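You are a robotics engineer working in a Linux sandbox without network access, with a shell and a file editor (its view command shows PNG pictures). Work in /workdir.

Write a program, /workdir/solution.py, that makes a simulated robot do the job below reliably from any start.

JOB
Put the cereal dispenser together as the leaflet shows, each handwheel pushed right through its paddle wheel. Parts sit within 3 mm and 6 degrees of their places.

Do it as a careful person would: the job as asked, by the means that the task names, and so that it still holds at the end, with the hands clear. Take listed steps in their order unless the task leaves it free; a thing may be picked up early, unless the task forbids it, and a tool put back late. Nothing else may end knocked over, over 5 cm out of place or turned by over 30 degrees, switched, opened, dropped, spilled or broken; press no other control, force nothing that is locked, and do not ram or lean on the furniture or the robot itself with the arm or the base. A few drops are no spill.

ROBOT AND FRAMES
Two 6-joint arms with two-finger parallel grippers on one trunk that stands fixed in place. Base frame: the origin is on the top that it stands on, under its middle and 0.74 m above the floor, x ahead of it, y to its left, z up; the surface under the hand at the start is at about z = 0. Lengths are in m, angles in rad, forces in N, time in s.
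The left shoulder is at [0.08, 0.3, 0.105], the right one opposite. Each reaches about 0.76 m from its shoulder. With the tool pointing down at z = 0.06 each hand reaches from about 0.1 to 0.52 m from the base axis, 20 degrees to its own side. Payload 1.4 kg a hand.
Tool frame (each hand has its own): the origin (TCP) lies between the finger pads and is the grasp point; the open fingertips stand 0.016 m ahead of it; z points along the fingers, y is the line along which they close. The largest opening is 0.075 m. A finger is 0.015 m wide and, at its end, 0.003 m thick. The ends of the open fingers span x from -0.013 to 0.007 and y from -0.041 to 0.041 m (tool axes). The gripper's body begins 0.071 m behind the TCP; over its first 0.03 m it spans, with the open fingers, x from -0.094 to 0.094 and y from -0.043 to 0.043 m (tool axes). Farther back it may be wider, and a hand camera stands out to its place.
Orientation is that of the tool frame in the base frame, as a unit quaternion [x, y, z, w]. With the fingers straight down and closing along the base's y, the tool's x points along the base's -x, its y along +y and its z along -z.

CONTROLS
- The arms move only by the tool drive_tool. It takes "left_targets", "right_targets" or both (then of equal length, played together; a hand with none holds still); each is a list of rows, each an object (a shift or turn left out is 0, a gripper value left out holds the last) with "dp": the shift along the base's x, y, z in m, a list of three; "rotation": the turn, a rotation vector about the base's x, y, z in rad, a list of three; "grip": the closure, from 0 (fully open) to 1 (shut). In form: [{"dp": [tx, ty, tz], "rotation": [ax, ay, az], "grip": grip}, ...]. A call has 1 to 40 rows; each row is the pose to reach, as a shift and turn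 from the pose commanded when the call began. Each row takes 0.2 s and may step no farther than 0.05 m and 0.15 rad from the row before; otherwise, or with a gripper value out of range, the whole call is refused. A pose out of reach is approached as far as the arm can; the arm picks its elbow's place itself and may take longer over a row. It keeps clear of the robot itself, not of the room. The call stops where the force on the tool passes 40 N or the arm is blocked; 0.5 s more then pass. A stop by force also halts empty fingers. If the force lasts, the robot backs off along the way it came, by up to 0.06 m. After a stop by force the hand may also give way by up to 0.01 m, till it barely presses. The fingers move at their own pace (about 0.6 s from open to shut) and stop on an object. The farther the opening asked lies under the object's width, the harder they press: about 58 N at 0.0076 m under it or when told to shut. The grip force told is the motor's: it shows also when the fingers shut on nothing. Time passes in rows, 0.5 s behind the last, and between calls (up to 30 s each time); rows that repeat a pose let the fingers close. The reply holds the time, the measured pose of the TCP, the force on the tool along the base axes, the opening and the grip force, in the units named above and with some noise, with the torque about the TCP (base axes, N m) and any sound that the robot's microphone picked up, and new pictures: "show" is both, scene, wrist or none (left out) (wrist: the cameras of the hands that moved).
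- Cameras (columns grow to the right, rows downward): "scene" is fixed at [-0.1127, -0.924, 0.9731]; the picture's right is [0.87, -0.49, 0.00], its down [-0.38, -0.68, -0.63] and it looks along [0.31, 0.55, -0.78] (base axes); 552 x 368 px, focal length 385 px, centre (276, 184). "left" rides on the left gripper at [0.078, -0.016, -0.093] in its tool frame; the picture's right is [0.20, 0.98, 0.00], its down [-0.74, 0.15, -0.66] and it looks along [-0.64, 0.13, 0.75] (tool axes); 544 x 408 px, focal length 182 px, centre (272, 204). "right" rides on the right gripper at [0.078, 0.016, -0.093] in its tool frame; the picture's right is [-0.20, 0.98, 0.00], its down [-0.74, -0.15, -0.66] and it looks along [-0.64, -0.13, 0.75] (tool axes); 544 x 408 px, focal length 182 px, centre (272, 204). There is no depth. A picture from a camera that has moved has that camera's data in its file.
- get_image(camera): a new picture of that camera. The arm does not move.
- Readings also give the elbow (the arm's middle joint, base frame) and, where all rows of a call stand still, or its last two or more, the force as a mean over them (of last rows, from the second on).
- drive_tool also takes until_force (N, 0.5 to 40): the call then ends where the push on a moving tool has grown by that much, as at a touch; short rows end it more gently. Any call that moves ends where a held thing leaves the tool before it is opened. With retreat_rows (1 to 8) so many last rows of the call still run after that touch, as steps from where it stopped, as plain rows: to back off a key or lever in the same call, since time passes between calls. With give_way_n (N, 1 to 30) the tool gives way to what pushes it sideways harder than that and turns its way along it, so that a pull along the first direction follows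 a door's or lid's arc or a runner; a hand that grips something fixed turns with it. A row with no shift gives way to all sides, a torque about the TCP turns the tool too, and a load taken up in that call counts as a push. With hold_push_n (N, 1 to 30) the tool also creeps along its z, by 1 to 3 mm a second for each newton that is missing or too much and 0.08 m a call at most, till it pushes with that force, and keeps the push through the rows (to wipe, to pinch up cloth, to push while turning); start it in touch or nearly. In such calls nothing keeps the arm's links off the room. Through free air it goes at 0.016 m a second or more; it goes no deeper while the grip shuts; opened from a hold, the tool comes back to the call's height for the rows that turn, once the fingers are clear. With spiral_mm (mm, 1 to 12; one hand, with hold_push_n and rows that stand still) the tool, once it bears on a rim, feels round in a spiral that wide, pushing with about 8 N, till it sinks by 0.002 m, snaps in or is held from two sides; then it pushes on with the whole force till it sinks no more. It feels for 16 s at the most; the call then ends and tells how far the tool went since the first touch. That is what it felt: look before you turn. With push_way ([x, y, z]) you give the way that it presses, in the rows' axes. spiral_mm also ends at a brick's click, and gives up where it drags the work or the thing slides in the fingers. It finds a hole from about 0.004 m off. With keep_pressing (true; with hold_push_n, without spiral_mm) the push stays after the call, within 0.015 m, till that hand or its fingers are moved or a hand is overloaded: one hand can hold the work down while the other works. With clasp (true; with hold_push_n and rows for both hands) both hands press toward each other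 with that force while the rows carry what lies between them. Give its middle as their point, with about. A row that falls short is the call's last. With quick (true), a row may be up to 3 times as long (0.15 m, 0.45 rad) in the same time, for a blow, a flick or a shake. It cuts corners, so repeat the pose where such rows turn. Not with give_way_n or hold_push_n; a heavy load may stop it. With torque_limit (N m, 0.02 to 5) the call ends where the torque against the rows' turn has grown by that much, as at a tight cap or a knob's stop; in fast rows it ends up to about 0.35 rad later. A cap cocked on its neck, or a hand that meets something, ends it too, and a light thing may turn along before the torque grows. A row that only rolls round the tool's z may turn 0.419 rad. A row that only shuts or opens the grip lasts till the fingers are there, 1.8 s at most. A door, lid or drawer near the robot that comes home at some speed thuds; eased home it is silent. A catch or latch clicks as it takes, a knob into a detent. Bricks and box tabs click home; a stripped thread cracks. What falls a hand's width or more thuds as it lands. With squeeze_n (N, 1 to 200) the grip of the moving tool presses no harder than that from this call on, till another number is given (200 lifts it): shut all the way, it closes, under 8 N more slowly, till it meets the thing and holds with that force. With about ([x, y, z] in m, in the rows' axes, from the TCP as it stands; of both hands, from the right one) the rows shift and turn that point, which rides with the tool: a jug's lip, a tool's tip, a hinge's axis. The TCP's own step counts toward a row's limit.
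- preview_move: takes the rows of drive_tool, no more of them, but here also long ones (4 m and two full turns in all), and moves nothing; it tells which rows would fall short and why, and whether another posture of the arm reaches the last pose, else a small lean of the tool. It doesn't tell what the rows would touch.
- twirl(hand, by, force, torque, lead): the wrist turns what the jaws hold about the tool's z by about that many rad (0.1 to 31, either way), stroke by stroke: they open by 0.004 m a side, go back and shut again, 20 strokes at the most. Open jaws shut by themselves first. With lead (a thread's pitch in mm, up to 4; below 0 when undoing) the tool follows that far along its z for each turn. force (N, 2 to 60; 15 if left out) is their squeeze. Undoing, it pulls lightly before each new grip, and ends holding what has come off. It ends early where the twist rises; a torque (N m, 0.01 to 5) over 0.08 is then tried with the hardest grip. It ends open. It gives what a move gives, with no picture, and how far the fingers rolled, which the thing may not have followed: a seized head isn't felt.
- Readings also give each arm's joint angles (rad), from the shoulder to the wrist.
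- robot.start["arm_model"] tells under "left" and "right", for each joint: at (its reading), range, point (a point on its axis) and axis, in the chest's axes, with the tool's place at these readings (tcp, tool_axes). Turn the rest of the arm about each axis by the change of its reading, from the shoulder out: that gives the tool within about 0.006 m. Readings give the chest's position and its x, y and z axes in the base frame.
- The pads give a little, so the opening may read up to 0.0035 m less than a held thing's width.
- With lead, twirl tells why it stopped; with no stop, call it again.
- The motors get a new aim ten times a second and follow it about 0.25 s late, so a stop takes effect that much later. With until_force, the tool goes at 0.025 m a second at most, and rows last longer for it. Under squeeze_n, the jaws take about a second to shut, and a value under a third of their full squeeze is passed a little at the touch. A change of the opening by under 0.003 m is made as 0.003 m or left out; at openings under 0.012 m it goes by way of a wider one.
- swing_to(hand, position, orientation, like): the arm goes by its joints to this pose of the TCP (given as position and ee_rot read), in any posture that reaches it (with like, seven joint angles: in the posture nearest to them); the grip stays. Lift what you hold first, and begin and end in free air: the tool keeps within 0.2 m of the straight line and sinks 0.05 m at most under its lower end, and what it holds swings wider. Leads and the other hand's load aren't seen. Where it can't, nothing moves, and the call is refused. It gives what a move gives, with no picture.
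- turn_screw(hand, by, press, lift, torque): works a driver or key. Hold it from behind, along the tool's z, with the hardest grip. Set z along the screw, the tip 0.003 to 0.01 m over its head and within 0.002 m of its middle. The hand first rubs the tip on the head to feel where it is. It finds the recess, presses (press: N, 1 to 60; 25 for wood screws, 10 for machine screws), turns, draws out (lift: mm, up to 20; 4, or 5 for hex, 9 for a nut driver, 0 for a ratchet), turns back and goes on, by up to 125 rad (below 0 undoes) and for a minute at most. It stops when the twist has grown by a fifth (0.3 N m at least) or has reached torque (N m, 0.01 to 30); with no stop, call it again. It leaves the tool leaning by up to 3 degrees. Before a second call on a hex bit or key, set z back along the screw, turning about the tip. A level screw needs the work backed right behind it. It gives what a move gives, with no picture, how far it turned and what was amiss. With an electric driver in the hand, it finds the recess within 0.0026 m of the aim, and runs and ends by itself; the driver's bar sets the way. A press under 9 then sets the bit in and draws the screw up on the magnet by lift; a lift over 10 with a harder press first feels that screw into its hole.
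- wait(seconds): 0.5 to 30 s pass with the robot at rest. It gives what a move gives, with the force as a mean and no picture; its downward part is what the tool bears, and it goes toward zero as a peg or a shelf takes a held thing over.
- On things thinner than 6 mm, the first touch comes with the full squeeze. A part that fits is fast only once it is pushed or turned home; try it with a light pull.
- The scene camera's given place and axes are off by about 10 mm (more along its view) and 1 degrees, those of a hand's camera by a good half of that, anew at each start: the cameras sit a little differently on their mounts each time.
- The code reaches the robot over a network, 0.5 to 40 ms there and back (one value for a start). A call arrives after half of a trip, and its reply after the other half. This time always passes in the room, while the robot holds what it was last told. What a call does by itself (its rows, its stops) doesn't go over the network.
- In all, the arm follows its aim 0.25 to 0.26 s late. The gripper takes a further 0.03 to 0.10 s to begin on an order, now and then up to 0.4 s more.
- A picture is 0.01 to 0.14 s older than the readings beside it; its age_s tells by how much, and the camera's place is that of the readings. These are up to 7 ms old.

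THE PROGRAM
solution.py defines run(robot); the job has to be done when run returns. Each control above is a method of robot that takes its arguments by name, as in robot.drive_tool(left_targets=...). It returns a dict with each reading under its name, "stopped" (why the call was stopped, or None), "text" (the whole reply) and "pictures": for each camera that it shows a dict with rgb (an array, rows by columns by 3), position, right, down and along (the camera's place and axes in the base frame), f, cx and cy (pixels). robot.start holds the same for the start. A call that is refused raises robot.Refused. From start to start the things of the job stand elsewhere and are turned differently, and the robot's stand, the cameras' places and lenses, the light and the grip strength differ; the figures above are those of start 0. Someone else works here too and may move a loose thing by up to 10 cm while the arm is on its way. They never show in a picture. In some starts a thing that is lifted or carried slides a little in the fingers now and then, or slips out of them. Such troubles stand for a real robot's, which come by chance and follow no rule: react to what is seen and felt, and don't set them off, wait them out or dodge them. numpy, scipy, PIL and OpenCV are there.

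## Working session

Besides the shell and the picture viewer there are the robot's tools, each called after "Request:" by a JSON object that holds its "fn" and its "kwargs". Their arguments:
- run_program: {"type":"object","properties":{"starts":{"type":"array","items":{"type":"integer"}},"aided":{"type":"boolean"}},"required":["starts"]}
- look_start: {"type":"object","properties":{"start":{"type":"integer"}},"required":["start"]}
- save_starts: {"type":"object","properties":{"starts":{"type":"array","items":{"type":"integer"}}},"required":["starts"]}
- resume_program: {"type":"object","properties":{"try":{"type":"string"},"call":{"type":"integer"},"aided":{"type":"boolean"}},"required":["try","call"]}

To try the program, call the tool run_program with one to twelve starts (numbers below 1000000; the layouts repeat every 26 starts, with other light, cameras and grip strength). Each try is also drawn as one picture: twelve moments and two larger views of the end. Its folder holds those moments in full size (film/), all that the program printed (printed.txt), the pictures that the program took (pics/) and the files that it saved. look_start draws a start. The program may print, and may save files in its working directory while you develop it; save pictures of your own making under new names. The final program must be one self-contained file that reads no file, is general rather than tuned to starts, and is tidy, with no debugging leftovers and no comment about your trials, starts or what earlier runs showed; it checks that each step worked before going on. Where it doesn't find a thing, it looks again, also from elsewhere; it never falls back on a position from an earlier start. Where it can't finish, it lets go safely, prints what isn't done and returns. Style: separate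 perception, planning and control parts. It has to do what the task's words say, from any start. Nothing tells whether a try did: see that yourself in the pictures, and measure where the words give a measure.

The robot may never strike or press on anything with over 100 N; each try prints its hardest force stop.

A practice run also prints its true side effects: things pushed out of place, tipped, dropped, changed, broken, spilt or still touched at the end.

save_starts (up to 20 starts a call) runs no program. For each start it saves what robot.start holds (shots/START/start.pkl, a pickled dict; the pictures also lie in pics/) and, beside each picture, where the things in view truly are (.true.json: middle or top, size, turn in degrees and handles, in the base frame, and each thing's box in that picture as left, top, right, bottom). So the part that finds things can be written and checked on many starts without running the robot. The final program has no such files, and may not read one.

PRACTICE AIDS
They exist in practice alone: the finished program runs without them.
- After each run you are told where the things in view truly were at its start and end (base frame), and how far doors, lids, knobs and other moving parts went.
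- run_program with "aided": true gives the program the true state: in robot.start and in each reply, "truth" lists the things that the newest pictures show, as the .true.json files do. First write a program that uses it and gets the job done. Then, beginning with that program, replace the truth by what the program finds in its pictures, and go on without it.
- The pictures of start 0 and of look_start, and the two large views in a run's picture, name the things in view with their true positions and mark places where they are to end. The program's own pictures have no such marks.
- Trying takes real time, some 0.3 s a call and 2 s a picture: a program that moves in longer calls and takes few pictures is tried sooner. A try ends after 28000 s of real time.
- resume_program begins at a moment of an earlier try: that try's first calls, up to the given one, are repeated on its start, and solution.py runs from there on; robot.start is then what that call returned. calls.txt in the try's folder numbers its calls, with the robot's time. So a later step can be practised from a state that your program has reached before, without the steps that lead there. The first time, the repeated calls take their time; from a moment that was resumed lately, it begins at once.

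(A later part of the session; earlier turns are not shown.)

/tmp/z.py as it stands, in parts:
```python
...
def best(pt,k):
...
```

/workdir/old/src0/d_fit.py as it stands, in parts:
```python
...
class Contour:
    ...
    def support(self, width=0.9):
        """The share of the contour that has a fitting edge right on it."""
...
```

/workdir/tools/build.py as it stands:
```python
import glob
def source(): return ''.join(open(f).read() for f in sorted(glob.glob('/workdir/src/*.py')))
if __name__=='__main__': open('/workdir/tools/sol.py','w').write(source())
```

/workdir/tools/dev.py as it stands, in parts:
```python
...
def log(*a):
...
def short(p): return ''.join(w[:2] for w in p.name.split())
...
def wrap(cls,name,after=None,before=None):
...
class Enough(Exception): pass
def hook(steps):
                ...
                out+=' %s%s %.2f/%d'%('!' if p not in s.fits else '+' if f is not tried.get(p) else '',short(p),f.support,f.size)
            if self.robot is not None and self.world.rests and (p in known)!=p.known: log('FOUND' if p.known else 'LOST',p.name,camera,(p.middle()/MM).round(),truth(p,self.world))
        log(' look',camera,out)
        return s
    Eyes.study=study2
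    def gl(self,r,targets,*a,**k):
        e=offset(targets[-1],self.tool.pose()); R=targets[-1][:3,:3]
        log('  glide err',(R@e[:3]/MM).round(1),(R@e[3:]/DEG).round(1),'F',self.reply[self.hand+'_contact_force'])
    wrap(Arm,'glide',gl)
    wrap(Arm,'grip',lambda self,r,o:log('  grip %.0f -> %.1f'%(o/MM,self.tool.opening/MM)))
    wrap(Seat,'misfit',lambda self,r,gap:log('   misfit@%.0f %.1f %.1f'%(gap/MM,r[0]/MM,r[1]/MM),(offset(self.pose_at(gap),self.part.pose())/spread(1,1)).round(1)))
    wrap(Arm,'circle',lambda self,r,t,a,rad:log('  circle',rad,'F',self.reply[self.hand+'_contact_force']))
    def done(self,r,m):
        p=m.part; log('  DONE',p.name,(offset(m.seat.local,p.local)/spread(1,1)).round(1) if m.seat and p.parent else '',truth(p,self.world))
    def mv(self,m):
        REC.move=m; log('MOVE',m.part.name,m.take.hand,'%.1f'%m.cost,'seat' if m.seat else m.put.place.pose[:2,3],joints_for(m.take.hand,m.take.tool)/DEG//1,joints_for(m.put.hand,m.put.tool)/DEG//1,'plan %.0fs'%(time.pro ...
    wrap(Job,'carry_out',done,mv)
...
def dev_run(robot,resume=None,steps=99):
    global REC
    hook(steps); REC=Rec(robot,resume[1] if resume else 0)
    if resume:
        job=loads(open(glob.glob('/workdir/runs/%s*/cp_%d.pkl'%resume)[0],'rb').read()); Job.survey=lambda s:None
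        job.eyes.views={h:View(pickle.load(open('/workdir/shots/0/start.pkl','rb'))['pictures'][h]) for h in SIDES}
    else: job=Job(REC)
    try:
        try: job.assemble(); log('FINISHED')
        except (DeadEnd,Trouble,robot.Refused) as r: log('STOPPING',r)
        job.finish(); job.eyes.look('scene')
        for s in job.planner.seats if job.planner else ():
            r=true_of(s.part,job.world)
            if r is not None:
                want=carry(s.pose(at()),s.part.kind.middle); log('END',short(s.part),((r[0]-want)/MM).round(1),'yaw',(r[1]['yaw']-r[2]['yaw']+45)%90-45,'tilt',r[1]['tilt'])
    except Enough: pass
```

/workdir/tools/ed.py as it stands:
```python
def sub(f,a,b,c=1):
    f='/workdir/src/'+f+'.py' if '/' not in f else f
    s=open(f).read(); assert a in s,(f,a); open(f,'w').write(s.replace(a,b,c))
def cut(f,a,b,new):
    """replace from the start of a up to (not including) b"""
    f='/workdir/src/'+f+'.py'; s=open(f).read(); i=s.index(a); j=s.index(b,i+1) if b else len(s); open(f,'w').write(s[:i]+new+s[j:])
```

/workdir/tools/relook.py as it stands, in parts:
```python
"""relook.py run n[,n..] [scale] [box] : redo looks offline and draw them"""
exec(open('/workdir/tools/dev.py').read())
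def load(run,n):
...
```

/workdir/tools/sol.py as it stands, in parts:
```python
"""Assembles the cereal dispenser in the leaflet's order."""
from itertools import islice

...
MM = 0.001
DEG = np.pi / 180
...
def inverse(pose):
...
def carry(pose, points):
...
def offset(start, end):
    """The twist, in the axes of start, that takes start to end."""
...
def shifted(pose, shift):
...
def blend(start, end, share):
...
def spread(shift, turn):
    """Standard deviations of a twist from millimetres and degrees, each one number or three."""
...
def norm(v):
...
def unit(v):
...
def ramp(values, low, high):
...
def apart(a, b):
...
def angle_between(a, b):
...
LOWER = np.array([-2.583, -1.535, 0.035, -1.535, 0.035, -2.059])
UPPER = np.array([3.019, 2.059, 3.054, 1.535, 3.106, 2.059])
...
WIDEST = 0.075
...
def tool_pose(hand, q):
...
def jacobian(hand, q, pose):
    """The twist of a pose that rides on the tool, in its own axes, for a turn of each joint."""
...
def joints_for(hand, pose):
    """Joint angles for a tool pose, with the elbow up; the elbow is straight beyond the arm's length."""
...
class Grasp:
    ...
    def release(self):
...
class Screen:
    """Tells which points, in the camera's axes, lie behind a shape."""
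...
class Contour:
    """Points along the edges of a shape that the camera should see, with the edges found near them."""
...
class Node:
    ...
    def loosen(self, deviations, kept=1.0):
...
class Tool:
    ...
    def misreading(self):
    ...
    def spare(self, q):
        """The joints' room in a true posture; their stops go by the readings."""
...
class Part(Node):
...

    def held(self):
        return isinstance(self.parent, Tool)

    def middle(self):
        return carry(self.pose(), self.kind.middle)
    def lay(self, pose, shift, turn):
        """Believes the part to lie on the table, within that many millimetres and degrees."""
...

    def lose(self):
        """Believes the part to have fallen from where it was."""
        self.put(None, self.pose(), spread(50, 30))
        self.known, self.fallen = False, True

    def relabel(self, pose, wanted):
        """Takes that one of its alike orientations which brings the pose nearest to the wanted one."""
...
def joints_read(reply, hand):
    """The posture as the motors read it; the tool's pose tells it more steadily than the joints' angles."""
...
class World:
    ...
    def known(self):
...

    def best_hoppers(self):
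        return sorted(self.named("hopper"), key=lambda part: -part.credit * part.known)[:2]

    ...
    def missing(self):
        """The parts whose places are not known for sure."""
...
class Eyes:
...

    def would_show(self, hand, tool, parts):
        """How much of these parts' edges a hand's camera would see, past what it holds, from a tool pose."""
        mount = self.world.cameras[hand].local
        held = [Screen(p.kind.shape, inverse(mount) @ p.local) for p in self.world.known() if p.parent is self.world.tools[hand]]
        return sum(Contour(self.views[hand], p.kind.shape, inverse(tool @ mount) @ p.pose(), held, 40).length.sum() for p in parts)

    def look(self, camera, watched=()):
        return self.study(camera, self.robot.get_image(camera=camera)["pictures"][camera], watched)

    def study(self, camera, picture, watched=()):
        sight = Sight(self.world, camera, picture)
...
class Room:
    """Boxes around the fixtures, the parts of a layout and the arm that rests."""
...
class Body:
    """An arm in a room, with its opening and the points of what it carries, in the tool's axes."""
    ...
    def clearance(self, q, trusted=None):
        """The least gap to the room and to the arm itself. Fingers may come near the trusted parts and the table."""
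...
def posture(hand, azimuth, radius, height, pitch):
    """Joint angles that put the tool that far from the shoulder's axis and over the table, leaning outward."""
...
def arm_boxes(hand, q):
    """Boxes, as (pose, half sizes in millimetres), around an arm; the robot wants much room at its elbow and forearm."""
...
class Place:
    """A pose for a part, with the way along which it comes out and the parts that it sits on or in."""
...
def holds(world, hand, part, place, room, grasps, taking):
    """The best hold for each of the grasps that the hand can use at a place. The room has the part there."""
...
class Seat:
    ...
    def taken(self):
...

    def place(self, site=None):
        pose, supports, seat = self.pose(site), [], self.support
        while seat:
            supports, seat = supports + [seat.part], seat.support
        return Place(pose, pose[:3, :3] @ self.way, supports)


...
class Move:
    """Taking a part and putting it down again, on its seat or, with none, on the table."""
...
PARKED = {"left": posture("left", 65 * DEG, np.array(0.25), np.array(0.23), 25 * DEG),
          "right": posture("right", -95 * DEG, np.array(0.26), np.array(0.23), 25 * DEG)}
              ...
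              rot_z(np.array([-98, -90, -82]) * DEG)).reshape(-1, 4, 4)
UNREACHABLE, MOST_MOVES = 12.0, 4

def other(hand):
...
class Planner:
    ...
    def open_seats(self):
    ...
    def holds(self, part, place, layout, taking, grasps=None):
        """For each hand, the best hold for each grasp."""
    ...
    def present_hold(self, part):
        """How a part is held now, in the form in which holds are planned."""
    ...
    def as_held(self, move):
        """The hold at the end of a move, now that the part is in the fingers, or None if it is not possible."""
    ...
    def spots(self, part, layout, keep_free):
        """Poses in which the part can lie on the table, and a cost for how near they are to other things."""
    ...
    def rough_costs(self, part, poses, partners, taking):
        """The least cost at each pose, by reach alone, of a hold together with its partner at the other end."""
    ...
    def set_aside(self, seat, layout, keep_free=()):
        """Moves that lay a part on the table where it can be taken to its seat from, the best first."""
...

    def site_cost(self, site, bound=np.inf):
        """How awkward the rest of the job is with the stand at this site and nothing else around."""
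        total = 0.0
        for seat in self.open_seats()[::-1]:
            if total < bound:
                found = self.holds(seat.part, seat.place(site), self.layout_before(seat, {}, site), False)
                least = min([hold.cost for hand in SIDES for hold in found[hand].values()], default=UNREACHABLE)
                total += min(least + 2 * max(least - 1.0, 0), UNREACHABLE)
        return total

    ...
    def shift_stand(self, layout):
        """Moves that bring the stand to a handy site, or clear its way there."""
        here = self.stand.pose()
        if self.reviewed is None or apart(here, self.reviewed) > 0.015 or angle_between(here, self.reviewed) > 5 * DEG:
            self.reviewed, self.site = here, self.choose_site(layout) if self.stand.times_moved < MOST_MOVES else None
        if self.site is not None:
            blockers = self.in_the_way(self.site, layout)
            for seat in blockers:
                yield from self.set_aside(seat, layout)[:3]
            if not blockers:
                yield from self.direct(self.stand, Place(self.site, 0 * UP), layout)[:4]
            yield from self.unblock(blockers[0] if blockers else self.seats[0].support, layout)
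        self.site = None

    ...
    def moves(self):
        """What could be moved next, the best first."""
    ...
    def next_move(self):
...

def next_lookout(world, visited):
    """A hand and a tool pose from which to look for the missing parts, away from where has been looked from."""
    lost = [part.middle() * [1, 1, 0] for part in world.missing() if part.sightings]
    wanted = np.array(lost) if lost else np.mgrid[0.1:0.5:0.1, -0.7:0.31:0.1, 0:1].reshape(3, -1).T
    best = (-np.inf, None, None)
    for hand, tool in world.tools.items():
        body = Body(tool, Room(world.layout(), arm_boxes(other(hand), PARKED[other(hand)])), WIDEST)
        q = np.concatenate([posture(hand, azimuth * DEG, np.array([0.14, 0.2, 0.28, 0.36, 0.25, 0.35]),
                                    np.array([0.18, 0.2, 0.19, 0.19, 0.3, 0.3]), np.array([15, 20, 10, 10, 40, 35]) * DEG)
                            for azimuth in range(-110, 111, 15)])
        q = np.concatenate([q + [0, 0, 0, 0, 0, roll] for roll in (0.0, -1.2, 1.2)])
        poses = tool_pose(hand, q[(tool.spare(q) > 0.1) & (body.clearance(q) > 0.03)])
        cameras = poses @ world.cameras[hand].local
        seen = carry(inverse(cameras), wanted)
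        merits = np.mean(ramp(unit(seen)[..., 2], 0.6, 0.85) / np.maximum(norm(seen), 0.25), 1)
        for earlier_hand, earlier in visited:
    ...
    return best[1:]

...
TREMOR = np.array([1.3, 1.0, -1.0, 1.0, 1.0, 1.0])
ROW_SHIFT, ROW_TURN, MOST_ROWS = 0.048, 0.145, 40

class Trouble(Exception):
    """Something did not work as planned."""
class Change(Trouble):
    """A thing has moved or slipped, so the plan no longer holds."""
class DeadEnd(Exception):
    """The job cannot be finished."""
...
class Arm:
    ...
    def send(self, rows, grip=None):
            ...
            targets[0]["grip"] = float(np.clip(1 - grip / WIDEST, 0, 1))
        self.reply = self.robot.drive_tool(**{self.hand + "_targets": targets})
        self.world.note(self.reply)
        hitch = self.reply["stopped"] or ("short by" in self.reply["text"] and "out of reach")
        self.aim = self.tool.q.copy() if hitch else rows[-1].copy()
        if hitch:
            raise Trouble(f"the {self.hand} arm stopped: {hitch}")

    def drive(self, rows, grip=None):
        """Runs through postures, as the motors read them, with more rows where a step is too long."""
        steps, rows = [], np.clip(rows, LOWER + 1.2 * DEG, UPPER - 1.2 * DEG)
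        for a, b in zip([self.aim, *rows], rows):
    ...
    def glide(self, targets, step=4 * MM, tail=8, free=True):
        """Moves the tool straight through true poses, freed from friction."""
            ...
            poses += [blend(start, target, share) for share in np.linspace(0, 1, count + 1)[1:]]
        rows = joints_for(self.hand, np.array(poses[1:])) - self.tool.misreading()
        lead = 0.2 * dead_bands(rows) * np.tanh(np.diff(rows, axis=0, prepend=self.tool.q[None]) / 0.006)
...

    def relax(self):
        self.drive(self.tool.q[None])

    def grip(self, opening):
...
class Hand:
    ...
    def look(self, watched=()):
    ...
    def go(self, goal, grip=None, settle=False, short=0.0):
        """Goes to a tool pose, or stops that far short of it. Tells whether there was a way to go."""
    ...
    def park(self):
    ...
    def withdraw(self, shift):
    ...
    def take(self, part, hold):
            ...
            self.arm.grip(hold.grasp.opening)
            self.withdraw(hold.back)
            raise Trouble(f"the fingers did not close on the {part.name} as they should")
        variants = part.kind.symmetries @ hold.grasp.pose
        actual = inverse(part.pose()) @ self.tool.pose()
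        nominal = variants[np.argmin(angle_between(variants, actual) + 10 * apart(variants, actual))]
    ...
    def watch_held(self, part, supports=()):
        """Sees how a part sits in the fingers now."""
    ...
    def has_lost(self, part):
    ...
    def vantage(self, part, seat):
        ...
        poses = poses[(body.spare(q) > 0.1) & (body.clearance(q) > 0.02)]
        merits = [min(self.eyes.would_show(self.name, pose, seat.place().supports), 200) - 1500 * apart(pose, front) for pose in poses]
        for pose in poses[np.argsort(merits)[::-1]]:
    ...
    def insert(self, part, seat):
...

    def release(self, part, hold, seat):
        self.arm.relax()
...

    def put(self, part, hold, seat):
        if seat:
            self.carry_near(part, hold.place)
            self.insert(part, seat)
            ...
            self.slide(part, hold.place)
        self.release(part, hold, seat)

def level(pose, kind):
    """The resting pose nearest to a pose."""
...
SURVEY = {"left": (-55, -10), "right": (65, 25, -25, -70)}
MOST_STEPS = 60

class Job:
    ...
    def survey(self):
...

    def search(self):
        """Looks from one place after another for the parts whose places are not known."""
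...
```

```bash
cd /workdir; export OMP_NUM_THREADS=1 OPENBLAS_NUM_THREADS=1; df -h /workdir | tail -1; du -sh runs/022_start1; sed -n 1,127p src/a_math.py | grep -E "^def |^import|^from|^[A-Z]+.*=" | cut -c1-110 | tr '\n' ';'; python3 - <<'E'
import sys; sys.path.insert(0,'tools')
from ed import *
# planner
sub('k_plan','''    def place(self, site=None):''','''    def fault(self):
        """How far the part sits off its seat, as a share of what the job allows; a wheel may have any spin."""
        error = offset(self.local, self.part.local)
        error[4] *= "wheel" not in self.part.name
        return max(norm(error[:3]) / (3 * MM), norm(error[3:]) / (6 * DEG))

    def place(self, site=None):''')
sub('k_plan','''    def site_cost(self''','''    def lay_down(self, part):
        """Moves that only get a held part safely onto the table."""
        layout, takes = self.world.layout(), self.present_hold(part)
        poses, costs = self.spots(part, layout, [])
        costs += 3 * apart(poses, part.pose()) + self.rough_costs(part, poses, takes, False)
        for pose in poses[np.argsort(costs)[:40]]:
            for hand, puts in self.holds(part, Place(pose), layout, False, takes).items():
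                yield from (Move(part, takes[hand][grasp], put) for grasp, put in puts.items())

    def site_cost(self''')
sub('k_plan','''                yield from self.set_aside(seat, layout)
                return''','''                yield from self.set_aside(seat, layout)[:8]
                yield from self.lay_down(seat.part)
                return''')
cut('k_plan',"def next_lookout(world, visited):",None,'''def lookouts(world, wanted, visited):
    """Hands and tool poses from which to look at some points, away from where has been looked from, the best first."""
    ranked = []
    for hand, tool in world.tools.items():
        body = Body(tool, Room(world.layout(), arm_boxes(other(hand), PARKED[other(hand)])), WIDEST)
        q = np.concatenate([posture(hand, azimuth * DEG, *LOOKOUTS.T) for azimuth in range(-110, 111, 15)])
        q = np.concatenate([q + [0, 0, 0, 0, lean, roll] for lean, roll in ((0, 0), (0, -1.2), (0, 1.2), (-0.5, 0), (0.5, 0))])
        poses = tool_pose(hand, q[(tool.spare(q) > 0.1) & (body.clearance(q) > 0.03)])
        cameras = poses @ world.cameras[hand].local
        seen = carry(inverse(cameras), wanted)
        merits = np.mean(ramp(unit(seen)[..., 2], 0.6, 0.85) / np.maximum(norm(seen), 0.2), 1)
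        for earlier_hand, earlier in visited:
            merits *= ramp(apart(cameras, earlier @ world.cameras[earlier_hand].local), -0.02, 0.2)
        ranked += [(merit, hand, pose) for merit, pose in zip(merits, poses)]
    return sorted(ranked, key=lambda entry: -entry[0])
''')
sub('k_plan',"UNREACHABLE, MOST_MOVES","""LOOKOUTS = np.array([  # distance from the shoulder's axis, height, pitch
    (140, 180, 15), (200, 200, 20), (280, 190, 10), (360, 190, 10), (250, 300, 40), (350, 300, 35), (280, 380, 60)]) * [MM, MM, DEG]
UNREACHABLE, MOST_MOVES""")
# eyes
cut('g_sight',"    def would_show(self","    def look(self, camera",'''    def would_show(self, hand, tool, parts):
        """How much of each of these parts' edges a hand's camera would see from a tool pose."""
        mount = self.world.cameras[hand].local
        poses = {part: inverse(mount) @ (part.local if part.parent is self.world.tools[hand] else inverse(tool) @ part.pose())
                 for part in self.world.known() if part.parent or part in parts}
        screens = {part: Screen(part.kind.shape, pose) for part, pose in poses.items()}
        return np.array([Contour(self.views[hand], part.kind.shape, poses[part],
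                                 [screens[other] for other in screens if other is not part], 40).length.sum() for part in parts])

''')
sub('n_handle',"min(self.eyes.would_show(self.name, pose, seat.place().supports), 200)","min(self.eyes.would_show(self.name, pose, seat.place().supports).sum(), 200)")
sub('m_control',"""        self.reply = self.robot.drive_tool(**{self.hand + "_targets": targets})
""","""        try:
            self.reply = self.robot.drive_tool(**{self.hand + "_targets": targets})
        except self.robot.Refused as refusal:
            raise Trouble(f"a move was refused: {refusal}") from refusal
""")
sub('f_world','''    def lose(self):
        """Believes the part to have fallen from where it was."""
''','''    def unseat(self):
        """Believes the part to hang loosely where it is."""
        self.put(None, self.pose(), spread(2, 2))

    def lose(self):
        """Believes the part to have fallen from where it was."""
''')
sub('n_handle','''        self.withdraw(hold.back)
        self.look([part])
''','''        self.withdraw(hold.back)
        return part in self.look([part]).fits
''')
sub('n_handle','''    def put(self, part, hold, seat):
''','''    def put(self, part, hold, seat):
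        """Brings a held part to its place and lets go. Tells whether it then showed."""
''')
sub('n_handle',"        self.release(part, hold, seat)","        return self.release(part, hold, seat)")
cut('p_job',"    def search(self):",None,'''    def look_from(self, candidates, visited, watched=()):
        """Looks from the first of the lookouts that a hand gets to."""
        for _, name, pose in candidates[:3]:
            visited.append((name, pose))
            with suppress(Trouble):
                self.hands[other(name)].park()
                self.hands[name].go(pose, WIDEST)
                return self.hands[name].look(watched).fits
        return {}

    def search(self):
        """Looks from one place after another for the parts whose places are not known."""
        visited = []
        for count in range(1, 15):
            if not self.world.missing():
                break
            lost = [part.middle() * [1, 1, 0] for part in self.world.missing() if part.sightings]
            self.look_from(lookouts(self.world, np.array(lost) if lost and count % 5 else WHOLE_TABLE, visited), visited)
            if count % 4 == 0:
                self.eyes.look("scene")

    def inspect(self, seats, visited):
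        """Looks at seated parts from where they show best. Tells which of them showed."""
        parts = [seat.part for seat in seats]
        near = lookouts(self.world, np.array([part.middle() for part in parts]), visited)[:40]
        shown = lambda entry: entry[0] * np.minimum(self.eyes.would_show(*entry[1:], parts), 120).sum()
        return set(self.look_from(sorted(near, key=shown, reverse=True), visited, parts))

    def verify(self, seat, shown):
        """Looks again at a part that did not show in its seat, or seemed to be off it, and reopens the seat if it is."""
        part, visited = seat.part, []
        for _ in range(3):
            if shown and (seat.fault() < DOUBTFUL or len(visited) > 1):
                break
            shown = part in self.inspect([seat], visited)
        if not shown and part.misses > 2:
            part.lose()
            raise Change(f"the {part.name} is not in its place")
        if seat.fault() > DOUBTFUL and part.times_moved < MOST_MOVES:
            part.unseat()
            raise Change(f"the {part.name} does not sit right")

    def carry_out(self, move):
        hand, part, hold = self.hands[move.put.hand], move.part, move.take
        self.hands[other(hand.name)].park()
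        try:
            if not part.held():
                hand.take(part, move.take)
            hold = move.put
            put = move.put if part is self.planner.stand else self.planner.as_held(move)
            if put is None:
                raise Trouble(f"the {part.name} cannot be put there as it is held")
            part.relabel(put.tool @ part.local, put.place.pose)
            shown = hand.put(part, put, move.seat)
        except Change:
            raise
        except Trouble:
            self.world.setbacks.append(hold)
            raise
        part.times_moved += 1
        if move.seat:
            self.verify(move.seat, shown)

    def recover(self):
        """After a trouble, finds out whether the hands still have what they held."""
        for part in self.world.held():
            hand = self.hands[part.parent.hand]
            hand.look([part])
            hand.look([part])
            if hand.has_lost(part):
                part.lose()
            elif part is self.planner.stand:
                with suppress(Trouble):
                    hand.let_go(part, None)
        self.eyes.look("scene")

    def last_check(self):
        """Looks over the whole dispenser, and again at each part on its outside that seems to have shifted."""
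        seats, visited, shown = self.planner.seats, [], set()
        for _ in range(3):
            shown |= self.inspect([seat for seat in seats if seat.part not in shown and seat.part.name != "paddle wheel"] or seats, visited)
        for seat in seats:
            if "lid" in seat.part.name or "handwheel" in seat.part.name:
                self.verify(seat, seat.part in shown)

    def step(self):
        """Does the next thing that is to be done. Tells whether there was one."""
        if not self.world.held():
            self.search()
        if not self.planner.open_seats():
            self.last_check()
            return False
        move = self.planner.next_move()
        if move is None:
            raise DeadEnd(f"the hands find no way to put the {self.planner.open_seats()[0].part.name} in")
        self.carry_out(move)
        return True

    def assemble(self):
        self.survey()
        for _ in range(MOST_STEPS):
            try:
                if not self.step():
                    return
            except Trouble as trouble:
                print(f"Trying again, as {trouble}.")
                self.recover()
        raise DeadEnd("too many attempts have failed")

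    def finish(self):
        """Lays down what is still held, takes the hands away and tells what is not done."""
        for _ in range(3):
            for part in self.world.held():
                move = next(filter(self.planner.has_routes, self.planner.lay_down(part)), None)
                if move:
                    with suppress(Trouble):
                        self.carry_out(move)
        for hand in self.hands.values():
            with suppress(Trouble):
                hand.park()
        if self.planner is None:
            print("Not done: nothing has been put together.")
            return
        undone = [seat.part.name for seat in self.planner.seats if not seat.taken() or seat.fault() > 1]
        print(f"Not done, or not in its place: {', '.join(undone)}." if undone else "The dispenser is put together.")


def run(robot):
    job = Job(robot)
    try:
        job.assemble()
    except (DeadEnd, Trouble) as reason:
        print(f"Stopping, as {reason}.")
    finally:
        job.finish()
''')
sub('p_job',"MOST_STEPS = 60","""WHOLE_TABLE = np.mgrid[0.1:0.5:0.1, -0.7:0.31:0.1, 0:1].reshape(3, -1).T
MOST_STEPS, DOUBTFUL = 70, 0.95""")
sub('f_world',"    def best_hoppers(self):","""    def held(self):
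        return [part for part in self.parts if part.held()]

    def best_hoppers(self):""")
cut('n_handle',"    def release(self, part, hold, seat):","        self.withdraw(hold.back)\n        return part",'''    def let_go(self, part, seat):
        self.arm.relax()
        self.arm.grip(part.grasp.release())
        if seat:
            part.put(seat.support.part, seat.local, seat.play)
        else:
            part.lay(level(part.pose(), part.kind), 5, 4)

''')
sub('n_handle','''        self.withdraw(hold.back)
        return part in self.look([part]).fits

''','')
sub('n_handle',"        return self.release(part, hold, seat)","""        self.let_go(part, seat)
        self.withdraw(hold.back)
        return part in self.look([part]).fits""")
sub('a_math',"from itertools import islice","from contextlib import suppress\nfrom itertools import islice")
sub('/workdir/tools/dev.py',"    def done(self,r,m):","    wrap(Job,'verify',None,lambda self,seat,shown:log('  verify',short(seat.part),shown,'%.2f'%seat.fault()))\n    def done(self,r,m):")
sub('/workdir/tools/dev.py',"'tilt',r[1]['tilt'])","'tilt',r[1]['tilt'],'bel %.2f'%(s.fault() if s.taken() else 9))")
E
python3 tools/build.py; python3 -m pyflakes tools/sol.py 2>/dev/null; python3 tools/plansim.py 13 | cut -c1-200; sed -n 175,202p src/n_handle.py; cat > solution.py <<'E'
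exec(open('/workdir/tools/dev.py').read())
def run(robot):
    dev_run(robot,None,2)
E
```

```text
/dev/vda        252G  2.2G   79G   3% /
55M	runs/022_start1
from itertools import islice;import cv2;import numpy as np;from scipy.sparse import csr_matrix;from scipy.sparse.csgraph import dijkstra;from scipy.spatial.transform import Rotation;MM = 0.001;DEG = np.pi / 180;UP = np.array([0.0, 0.0, 1.0]);def rot_about(axis, angle):;def rot_x(angle):;def rot_y(angle):;def rot_z(angle):;def rot_exp(vector):;def rot_log(matrix):;def frame(position=(0, 0, 0), rotation=np.eye(3)):;def at(x=0.0, y=0.0, z=0.0, rotation=np.eye(3)):;def turned(rotation):;def inverse(pose):;def carry(pose, points):;def nudged(pose, twist):;def offset(start, end):;def shifted(pose, shift):;def blend(start, end, share):;def skew(v):;def adjoint(pose):;def spread(shift, turn):;def norm(v):;def unit(v):;def ramp(values, low, high):;def apart(a, b):;def angle_between(a, b):;13 (0.27,-0.20,-77): st>(30,-20)R0 trR1 br>(12,9)L8 brR3 chR2 chR2 pw>(14,0)L2 pwR1 pwR1 ohL1 ghR2 hoR2 hoR1 olR3 glR2 11s
        self.arm.glide([tool(place.way / 3), tool(-1.5 * MM * UP)], tail=4, free=False)

    def slide(self, part, place):
        """Draws a heavy part over the table."""
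        for _ in range(3):
            self.arm.glide([place.pose @ inverse(part.local)], step=3 * MM, tail=3, free=False)
            self.watch_held(part)
            if apart(part.pose(), place.pose) < 8 * MM and angle_between(part.pose(), place.pose) < 5 * DEG:
                break

    def let_go(self, part, seat):
        self.arm.relax()
        self.arm.grip(part.grasp.release())
        if seat:
            part.put(seat.support.part, seat.local, seat.play)
        else:
            part.lay(level(part.pose(), part.kind), 5, 4)

    def put(self, part, hold, seat):
        """Brings a held part to its place and lets go. Tells whether it then showed."""
        if seat:
            self.carry_near(part, hold.place)
            self.insert(part, seat)
        elif hold.place.way.any():
            self.carry_near(part, hold.place)
            self.set_down(part, hold.place)
        else:
            self.slide(part, hold.place)
```

Request:
{"fn": "run_program", "kwargs": {"starts": [19,22], "aided": true}}

```text
start 19: the program ran to its end; ended at 76 s after 40 calls; force stops 0; side effects: none; picture: runs/025_start19/film.png
truly, at the start (base frame, m): dispenser stand middle [0.218, -0.192, 0.065], turned -88.0 degrees; crumb tray middle [0.272, -0.694, 0.01], turned -27.0 degrees; dispenser bridge middle [0.282, 0.272, 0.006], turned 7.0 degrees; dispenser chute middle [0.2, 0.014, 0.033], turned -97.0 degrees; paddle wheel middle [0.137, 0.1, 0.019], turned -86.0 degrees; orange handwheel middle [0.217, 0.162, 0.017], turned -90.0 degrees; cereal hopper middle [0.364, -0.02, 0.065], turned -81.0 degrees; orange hopper lid middle [0.392, 0.125, 0.016], turned -86.0 degrees; dispenser chute middle [0.248, -0.392, 0.033], turned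 -82.0 degrees; paddle wheel middle [0.163, -0.395, 0.019], turned -77.0 degrees; green handwheel middle [0.217, -0.562, 0.017], turned -90.0 degrees; cereal hopper middle [0.371, -0.38, 0.065], turned -107.0 degrees; green hopper lid middle [0.356, -0.518, 0.016], turned -79.0 degrees; dispenser leaflet middle [0.585, 0.17, 0.133], turned -86.0 degrees
truly, at the end (base frame, m): dispenser stand middle [0.218, -0.192, 0.065], turned -88.0 degrees; crumb tray middle [0.272, -0.694, 0.01], turned -27.0 degrees; dispenser bridge middle [0.282, 0.272, 0.006], turned 7.0 degrees; dispenser chute middle [0.2, 0.014, 0.033], turned -97.0 degrees; paddle wheel middle [0.137, 0.1, 0.019], turned -86.0 degrees; orange handwheel middle [0.217, 0.162, 0.017], turned -90.0 degrees; cereal hopper middle [0.091, -0.514, 0.065], turned 156.0 degrees; orange hopper lid middle [0.392, 0.125, 0.016], turned -86.0 degrees; green handwheel middle [0.217, -0.562, 0.017], turned -90.0 degrees; cereal hopper middle [0.371, -0.38, 0.065], turned -107.0 degrees; green hopper lid middle [0.356, -0.518, 0.016], turned -79.0 degrees
Trying again, as the hopper has moved.

start 22: the program ran to its end; ended at 128 s after 59 calls; force stops 0; side effects: none; picture: runs/025_start22/film.png
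truly, at the start (base frame, m): dispenser stand middle [0.2, -0.194, 0.065], turned -87.0 degrees; crumb tray middle [0.306, -0.685, 0.01], turned 0.0 degrees; dispenser bridge middle [0.281, 0.297, 0.006], turned 9.0 degrees; dispenser chute middle [0.249, 0.008, 0.033], turned -82.0 degrees; paddle wheel middle [0.26, 0.092, 0.019], turned -81.0 degrees; orange handwheel middle [0.217, 0.162, 0.017], turned -90.0 degrees; cereal hopper middle [0.352, -0.11, 0.065], turned -70.0 degrees; orange hopper lid middle [0.385, 0.144, 0.016], turned -88.0 degrees; dispenser chute middle [0.148, -0.394, 0.033], turned -87.0 degrees; paddle wheel middle [0.252, -0.432, 0.019], turned -123.0 degrees; green handwheel middle [0.217, -0.562, 0.017], turned -90.0 degrees; cereal hopper middle [0.384, -0.383, 0.065], turned -88.0 degrees; green hopper lid middle [0.426, -0.532, 0.016], turned -73.0 degrees; dispenser leaflet middle [0.588, 0.135, 0.133], turned -85.0 degrees
truly, at the end (base frame, m): dispenser stand middle [0.233, -0.189, 0.065], turned -87.0 degrees; crumb tray middle [0.306, -0.685, 0.01], turned 0.0 degrees; dispenser bridge middle [0.281, 0.297, 0.006], turned 9.0 degrees; dispenser chute middle [0.249, 0.008, 0.033], turned -82.0 degrees; paddle wheel middle [0.26, 0.092, 0.019], turned -81.0 degrees; orange handwheel middle [0.217, 0.162, 0.017], turned -90.0 degrees; cereal hopper middle [0.136, 0.077, 0.065], turned -23.0 degrees; orange hopper lid middle [0.385, 0.144, 0.016], turned -88.0 degrees; dispenser chute middle [0.148, -0.394, 0.033], turned -87.0 degrees; paddle wheel middle [0.252, -0.432, 0.019], turned -123.0 degrees; green handwheel middle [0.217, -0.562, 0.017], turned -90.0 degrees; cereal hopper middle [0.384, -0.383, 0.065], turned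 -88.0 degrees; green hopper lid middle [0.426, -0.532, 0.016], turned -73.0 degrees; dispenser leaflet middle [0.588, 0.135, 0.133], turned -85.0 degrees
```

```bash
cd /workdir; for r in 025 026; do X="CHECKPOINT|look|FOUND" N=40 W=190 tools/lg $r 15; done
```

```text
/workdir/runs/025_start22
 17 32 MOVE hopper right 3.5 [0.14 0.08] [25. 6. 97. 55. 90. 3.] [71. 14. 88. 57. 91. 3.] plan 4s
 22 48 glide err [-1.7 -0.5 -0.9] [-0.4 0.6 -0. ] F [1.0, 0.4, -0.7]
 23 50 glide err [-0.4 0.5 -0.3] [0.1 0.1 0. ] F [-0.7, -0.7, 0.1]
 24 51 grip 0 -> 2.6
 25 54 glide err [-1.9 -0.3 -6.2] [-0.1 0.2 -0. ] F [-2.1, -1.1, -4.4]
 32 62 glide err [ 0.5 -4.2 3.4] [-0.6 0.2 -0. ] F [2.6, 3.0, 3.9]
 34 64 grip 15 -> 14.6
 35 67 glide err [1.7 1.8 0.5] [ 1. -0.3 -0. ] F [-0.3, -2.8, -2.0]
 36 67 LOST bridge right [279. 300. 6.] T [-486.1 106.6 6. ] yaw 96 tilt 0 z [0.0, 0.012] bel [1. 2. 2.] st [0.2, -0.194]
 36 67 DONE hopper T [-274. -49.7 65. ] yaw 64 tilt 0 z [0.0, 0.13] bel [2. 3. 1.] st [0.2, -0.194]
 39 77 MOVE stand right 0.2 [ 0.3 -0.18] [ 57. 0. 110. 62. 98. 52.] [46. 13. 95. 62. 96. 37.] plan 1s
 45 96 glide err [-0.8 0.1 2.4] [ 0.3 -0.5 0.1] F [1.0, 1.2, 0.7]
 46 98 glide err [ 0.8 -0.1 0. ] [-0.1 -0.3 -0.2] F [-1.0, 0.0, -0.3]
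 47 99 grip 0 -> 17.9
 48 101 glide err [-0.1 0.1 -0. ] [0. 0. 0.] F [0.0, 0.6, 0.8]
 50 108 glide err [-57.3 -6.9 3.9] [-1.3 13.5 -5.8] F [-10.7, 1.1, 1.0]
 52 114 glide err [-53.8 -8.1 7. ] [-2.4 13.2 -5.2] F [-12.1, -1.6, -3.6]
 54 120 glide err [-42.8 -6.5 6.8] [-2.8 11.4 -3.6] F [-8.4, 0.2, -3.0]
 57 123 grip 30 -> 30.6
 58 128 glide err [ 50.8 45.2 -19. ] [ 11.2 -12.4 0.2] F [2.6, 2.5, 1.6]
 59 128 DONE stand T [ 0. 0. 65.] yaw 0 tilt 0 z [0.0, 0.13] bel [ 0. -0. 2.] st [0.233, -0.189]
ls: cannot access '/workdir/runs/026*': No such file or directory
awk: fatal: cannot open file `/log.txt' for reading: No such file or directory
tail: cannot open '/printed.txt' for reading: No such file or directory
```

```bash
cd /workdir; export OMP_NUM_THREADS=1; python3 - <<'E'
import sys,pickle,glob; sys.path.insert(0,'tools')
from sol import *
np.set_printoptions(precision=1,suppress=True,linewidth=200)
f=open('runs/025_start22/moves.pkl','rb'); cmd=None
while True:
    try: n,kw,r=pickle.load(f)
    except EOFError: break
    if n>=47:
        t=kw['right_targets']; print(n,len(t),'first',np.array(t[0]['dp'])*1000,'last',np.array(t[-1]['dp'])*1000,np.array(t[-1]['rotation'])/DEG,'pos',np.array(r['right_position'])*1000,joints_read(r,'right')/DEG,r['right_torque'],[l for l in r['text'].split('\n') if not l.startswith(('left','right_','chest','t:','truth','right joints'))])
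E
tools/lg 025_start19 10 | cut -c1-170 | grep -v "^ .. .. look"
```

```text
47 1 first [0. 0. 0.] last [0. 0. 0.] [0. 0. 0.] pos [194.5 -72.8  90.1] [ 56.    0.4 111.2  64.   96.6  52.5] [0.05, -0.04, 0.02] []
48 5 first [ 0.9  0.5 -0.6] last [0.5 0.8 0.3] [ 0.1 -0.1  0. ] pos [194.4 -72.7  90.1] [ 56.    0.4 111.2  64.   96.6  52.6] [-0.18, 0.06, -0.04] []
50 34 first [ 4.1  0.9 -1.1] last [88.2 10.3  0.4] [ 0.7 -0.   3.4] pos [225.9 -68.   96.3] [46.  13.  97.8 73.3 86.3 45.4] [0.17, -0.04, -1.2] []
52 25 first [-27.   -2.4  -1.4] last [ 1.3  0.5 -0.5] [-1.1  6.9  1.1] pos [230.3 -68.4  98.8] [43.7 19.2 91.3 79.6 82.7 40.9] [0.57, 0.05, -1.16] []
54 26 first [-25.8  -3.1  -0.5] last [3.8 2.  3.4] [-2.1  7.3 -0.5] pos [245.2 -65.  101.7] [41.8 27.6 81.2 87.4 81.1 37.1] [0.48, 0.12, -0.87] []
56 2 first [-20.9  -1.9   2.7] last [-40.9  -3.4   7.3] [-2.3 11.1 -3.7] pos [242.1 -65.6 103.1] [41.9 27.6 81.2 88.1 80.7 37.2] [0.94, -0.29, -0.57] []
57 1 first [0. 0. 0.] last [0. 0. 0.] [0. 0. 0.] pos [241.4 -65.8 103.1] [41.9 27.6 81.3 88.2 80.7 37.4] [-0.01, 0.0, 0.04] []
58 18 first [ 7.2  9.9 -7.3] last [44.6 42.7 48.4] [ 10.6 -11.3  -0.1] pos [293.1 -22.3 148.9] [41.8 29.1 64.  87.5 81.2 37.2] [-0.08, 0.03, -0.03] []
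/workdir/runs/025_start19
 17 32 MOVE hopper right 4.1 [ 0.1 -0.52] [38. 16. 85. 60. 99. 28.] [-89. -25. 123. 62. 97. 22.] plan 4s
 21 44 TROUBLE the hopper has moved T [-98.8 151.5 65. ] yaw 9 tilt 0 z [0.0, 0.13] bel [4. 4. 0.] st [0.218, -0.192]
 24 48 MOVE hopper right 4.0 [ 0.1 -0.52] [28. 9. 94. 56. 95. 15.] [-89. -25. 123. 62. 97. 22.] plan 1s
 28 57 grip 0 -> 2.7
 38 73 grip 15 -> 14.6
 40 76 DONE hopper T [ 317.4 -138.2 65. ] yaw 244 tilt 0 z [0.0, 0.13] bel [-0. -0. -1.] st [0.218, -0.192]
Trying again, as the hopper has moved.
```

View /workdir/runs/025_start22/film.png

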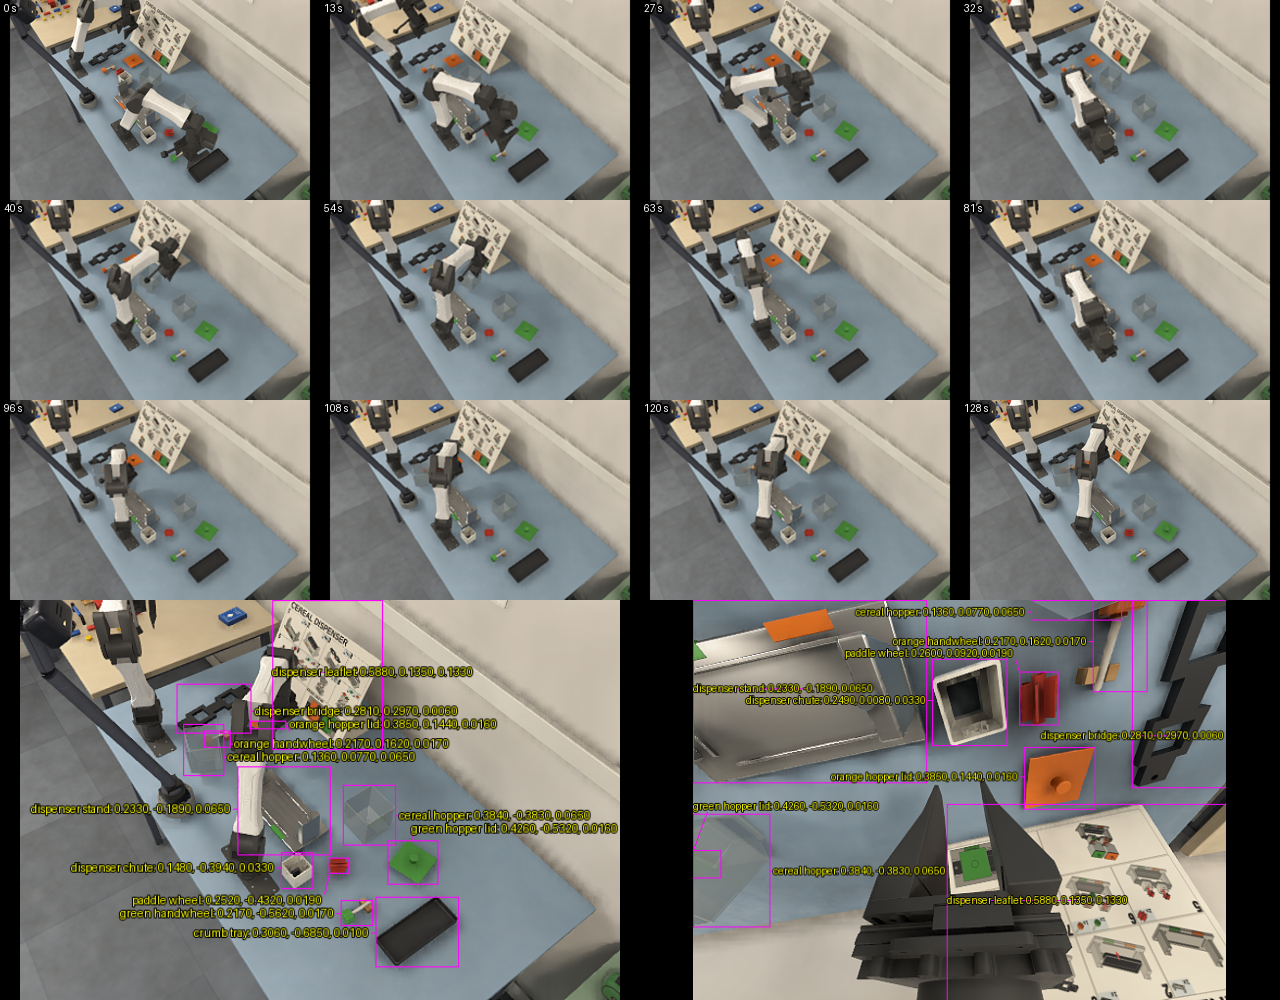

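```bash
cd /workdir; export OMP_NUM_THREADS=1; python3 - <<'E'
import sys; sys.path.insert(0,'tools')
from ed import *
sub('m_control',"""    def drive(self, rows, grip=None):""",'''    def readings_for(self, pose):
        """The joints' readings for a true pose. Where a joint is at its stop, the tool leans rather than leave its place."""
        q, error = joints_for(self.hand, pose) - self.tool.misreading(), self.tool.misreading()
        free = (q > LOWER + STOP_GAP) & (q < UPPER - STOP_GAP)
        q = np.clip(q, LOWER + STOP_GAP, UPPER - STOP_GAP)
        for _ in range(0 if free.all() else 4):
            reached, weights = tool_pose(self.hand, q + error), 1 / spread(1, 3)
            slopes = jacobian(self.hand, q + error, reached)[:, free] * weights[:, None]
            q[free] += np.linalg.lstsq(slopes, offset(reached, pose) * weights, rcond=1e-3)[0]
        return q

    def drive(self, rows, grip=None):''')
sub('m_control',"np.clip(rows, LOWER + 1.2 * DEG, UPPER - 1.2 * DEG)","np.clip(rows, LOWER + STOP_GAP, UPPER - STOP_GAP)")
sub('m_control',"ROW_SHIFT, ROW_TURN, MOST_ROWS = 0.048, 0.145, 40","ROW_SHIFT, ROW_TURN, MOST_ROWS, STOP_GAP = 0.048, 0.145, 40, 1.2 * DEG")
sub('m_control',"rows = joints_for(self.hand, np.array(poses[1:])) - self.tool.misreading()","rows = np.array([self.readings_for(pose) for pose in poses[1:]])")
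sub('m_control',"    def relax(self):",'''    def haul(self, path):
        """Moves the tool along true poses against a drag, aiming ahead by as much as the soft joints give."""
        lead, k = np.zeros(6), 0
        for _ in range(len(path) + 8):
            wanted = self.readings_for(path[k])
            self.drive(np.linspace(self.aim, wanted + lead, 4)[1:])
            lead = np.clip(lead + 0.7 * (wanted - self.tool.q), -22 * DEG, 22 * DEG)
            behind = apart(self.tool.pose(), path[k])
            if k == len(path) - 1 and behind < 4 * MM:
                break
            k = min(k + (behind < 0.012), len(path) - 1)

    def relax(self):''')
sub('m_control',"""        self.drive(self.tool.q[None])""","""        count = int(np.abs(self.aim - self.tool.q).max() / (3 * DEG)) + 1
        self.drive(np.linspace(self.aim, self.tool.q, count + 1)[1:])""")
cut('n_handle',"        for _ in range(3):\n            self.arm.glide([place.pose @ inverse(part.local)]","    def let_go",'''        start = level(part.pose(), part.kind)
        count = int(max(apart(start, place.pose), part.kind.radius * angle_between(start, place.pose)) / 0.01) + 1
        self.arm.haul([blend(start, place.pose, k / count) @ inverse(start) @ self.tool.pose() for k in range(1, count + 1)])
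        part.loosen(spread((3, 1, 3), (2, 6, 2)))
        self.watch_held(part)

''')
sub('/workdir/tools/dev.py',"    wrap(Arm,'glide',gl)","    wrap(Arm,'glide',gl); wrap(Arm,'haul',gl)")
E
python3 tools/build.py; ls runs/025_start22/cp*; cat > solution.py <<'E'
exec(open('/workdir/tools/dev.py').read())
def run(robot):
    dev_run(robot,('025_start22',36),2)
E
```

```text
runs/025_start22/cp_17.pkl
runs/025_start22/cp_36.pkl
runs/025_start22/cp_59.pkl
```

Request:
{"fn": "resume_program", "kwargs": {"try": "025_start22", "call": 36, "aided": true}}

```text
start 22: the program ran to its end; ended at 190 s after 66 calls; force stops 0; side effects: none; picture: runs/026_start22/film.png
truly, at the start (base frame, m): dispenser stand middle [0.2, -0.194, 0.065], turned -87.0 degrees; crumb tray middle [0.306, -0.685, 0.01], turned 0.0 degrees; dispenser bridge middle [0.281, 0.297, 0.006], turned 9.0 degrees; dispenser chute middle [0.249, 0.008, 0.033], turned -82.0 degrees; paddle wheel middle [0.26, 0.092, 0.019], turned -81.0 degrees; orange handwheel middle [0.217, 0.162, 0.017], turned -90.0 degrees; cereal hopper middle [0.352, -0.11, 0.065], turned -70.0 degrees; orange hopper lid middle [0.385, 0.144, 0.016], turned -88.0 degrees; dispenser chute middle [0.148, -0.394, 0.033], turned -87.0 degrees; paddle wheel middle [0.252, -0.432, 0.019], turned -123.0 degrees; green handwheel middle [0.217, -0.562, 0.017], turned -90.0 degrees; cereal hopper middle [0.384, -0.383, 0.065], turned -88.0 degrees; green hopper lid middle [0.426, -0.532, 0.016], turned -73.0 degrees; dispenser leaflet middle [0.588, 0.135, 0.133], turned -85.0 degrees
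truly, at the end (base frame, m): dispenser stand middle [0.295, -0.186, 0.065], turned -84.0 degrees; crumb tray middle [0.295, -0.186, 0.026], turned 96.0 degrees; dispenser bridge middle [0.281, 0.297, 0.006], turned 9.0 degrees; dispenser chute middle [0.249, 0.008, 0.033], turned -82.0 degrees; paddle wheel middle [0.26, 0.092, 0.019], turned -81.0 degrees; orange handwheel middle [0.217, 0.162, 0.017], turned -90.0 degrees; cereal hopper middle [0.136, 0.077, 0.065], turned -23.0 degrees; orange hopper lid middle [0.385, 0.144, 0.016], turned -88.0 degrees; dispenser chute middle [0.148, -0.394, 0.033], turned -87.0 degrees; paddle wheel middle [0.252, -0.432, 0.019], turned -123.0 degrees; green handwheel middle [0.217, -0.562, 0.017], turned -90.0 degrees; cereal hopper middle [0.384, -0.383, 0.065], turned -88.0 degrees; green hopper lid middle [0.426, -0.532, 0.016], turned -73.0 degrees
```

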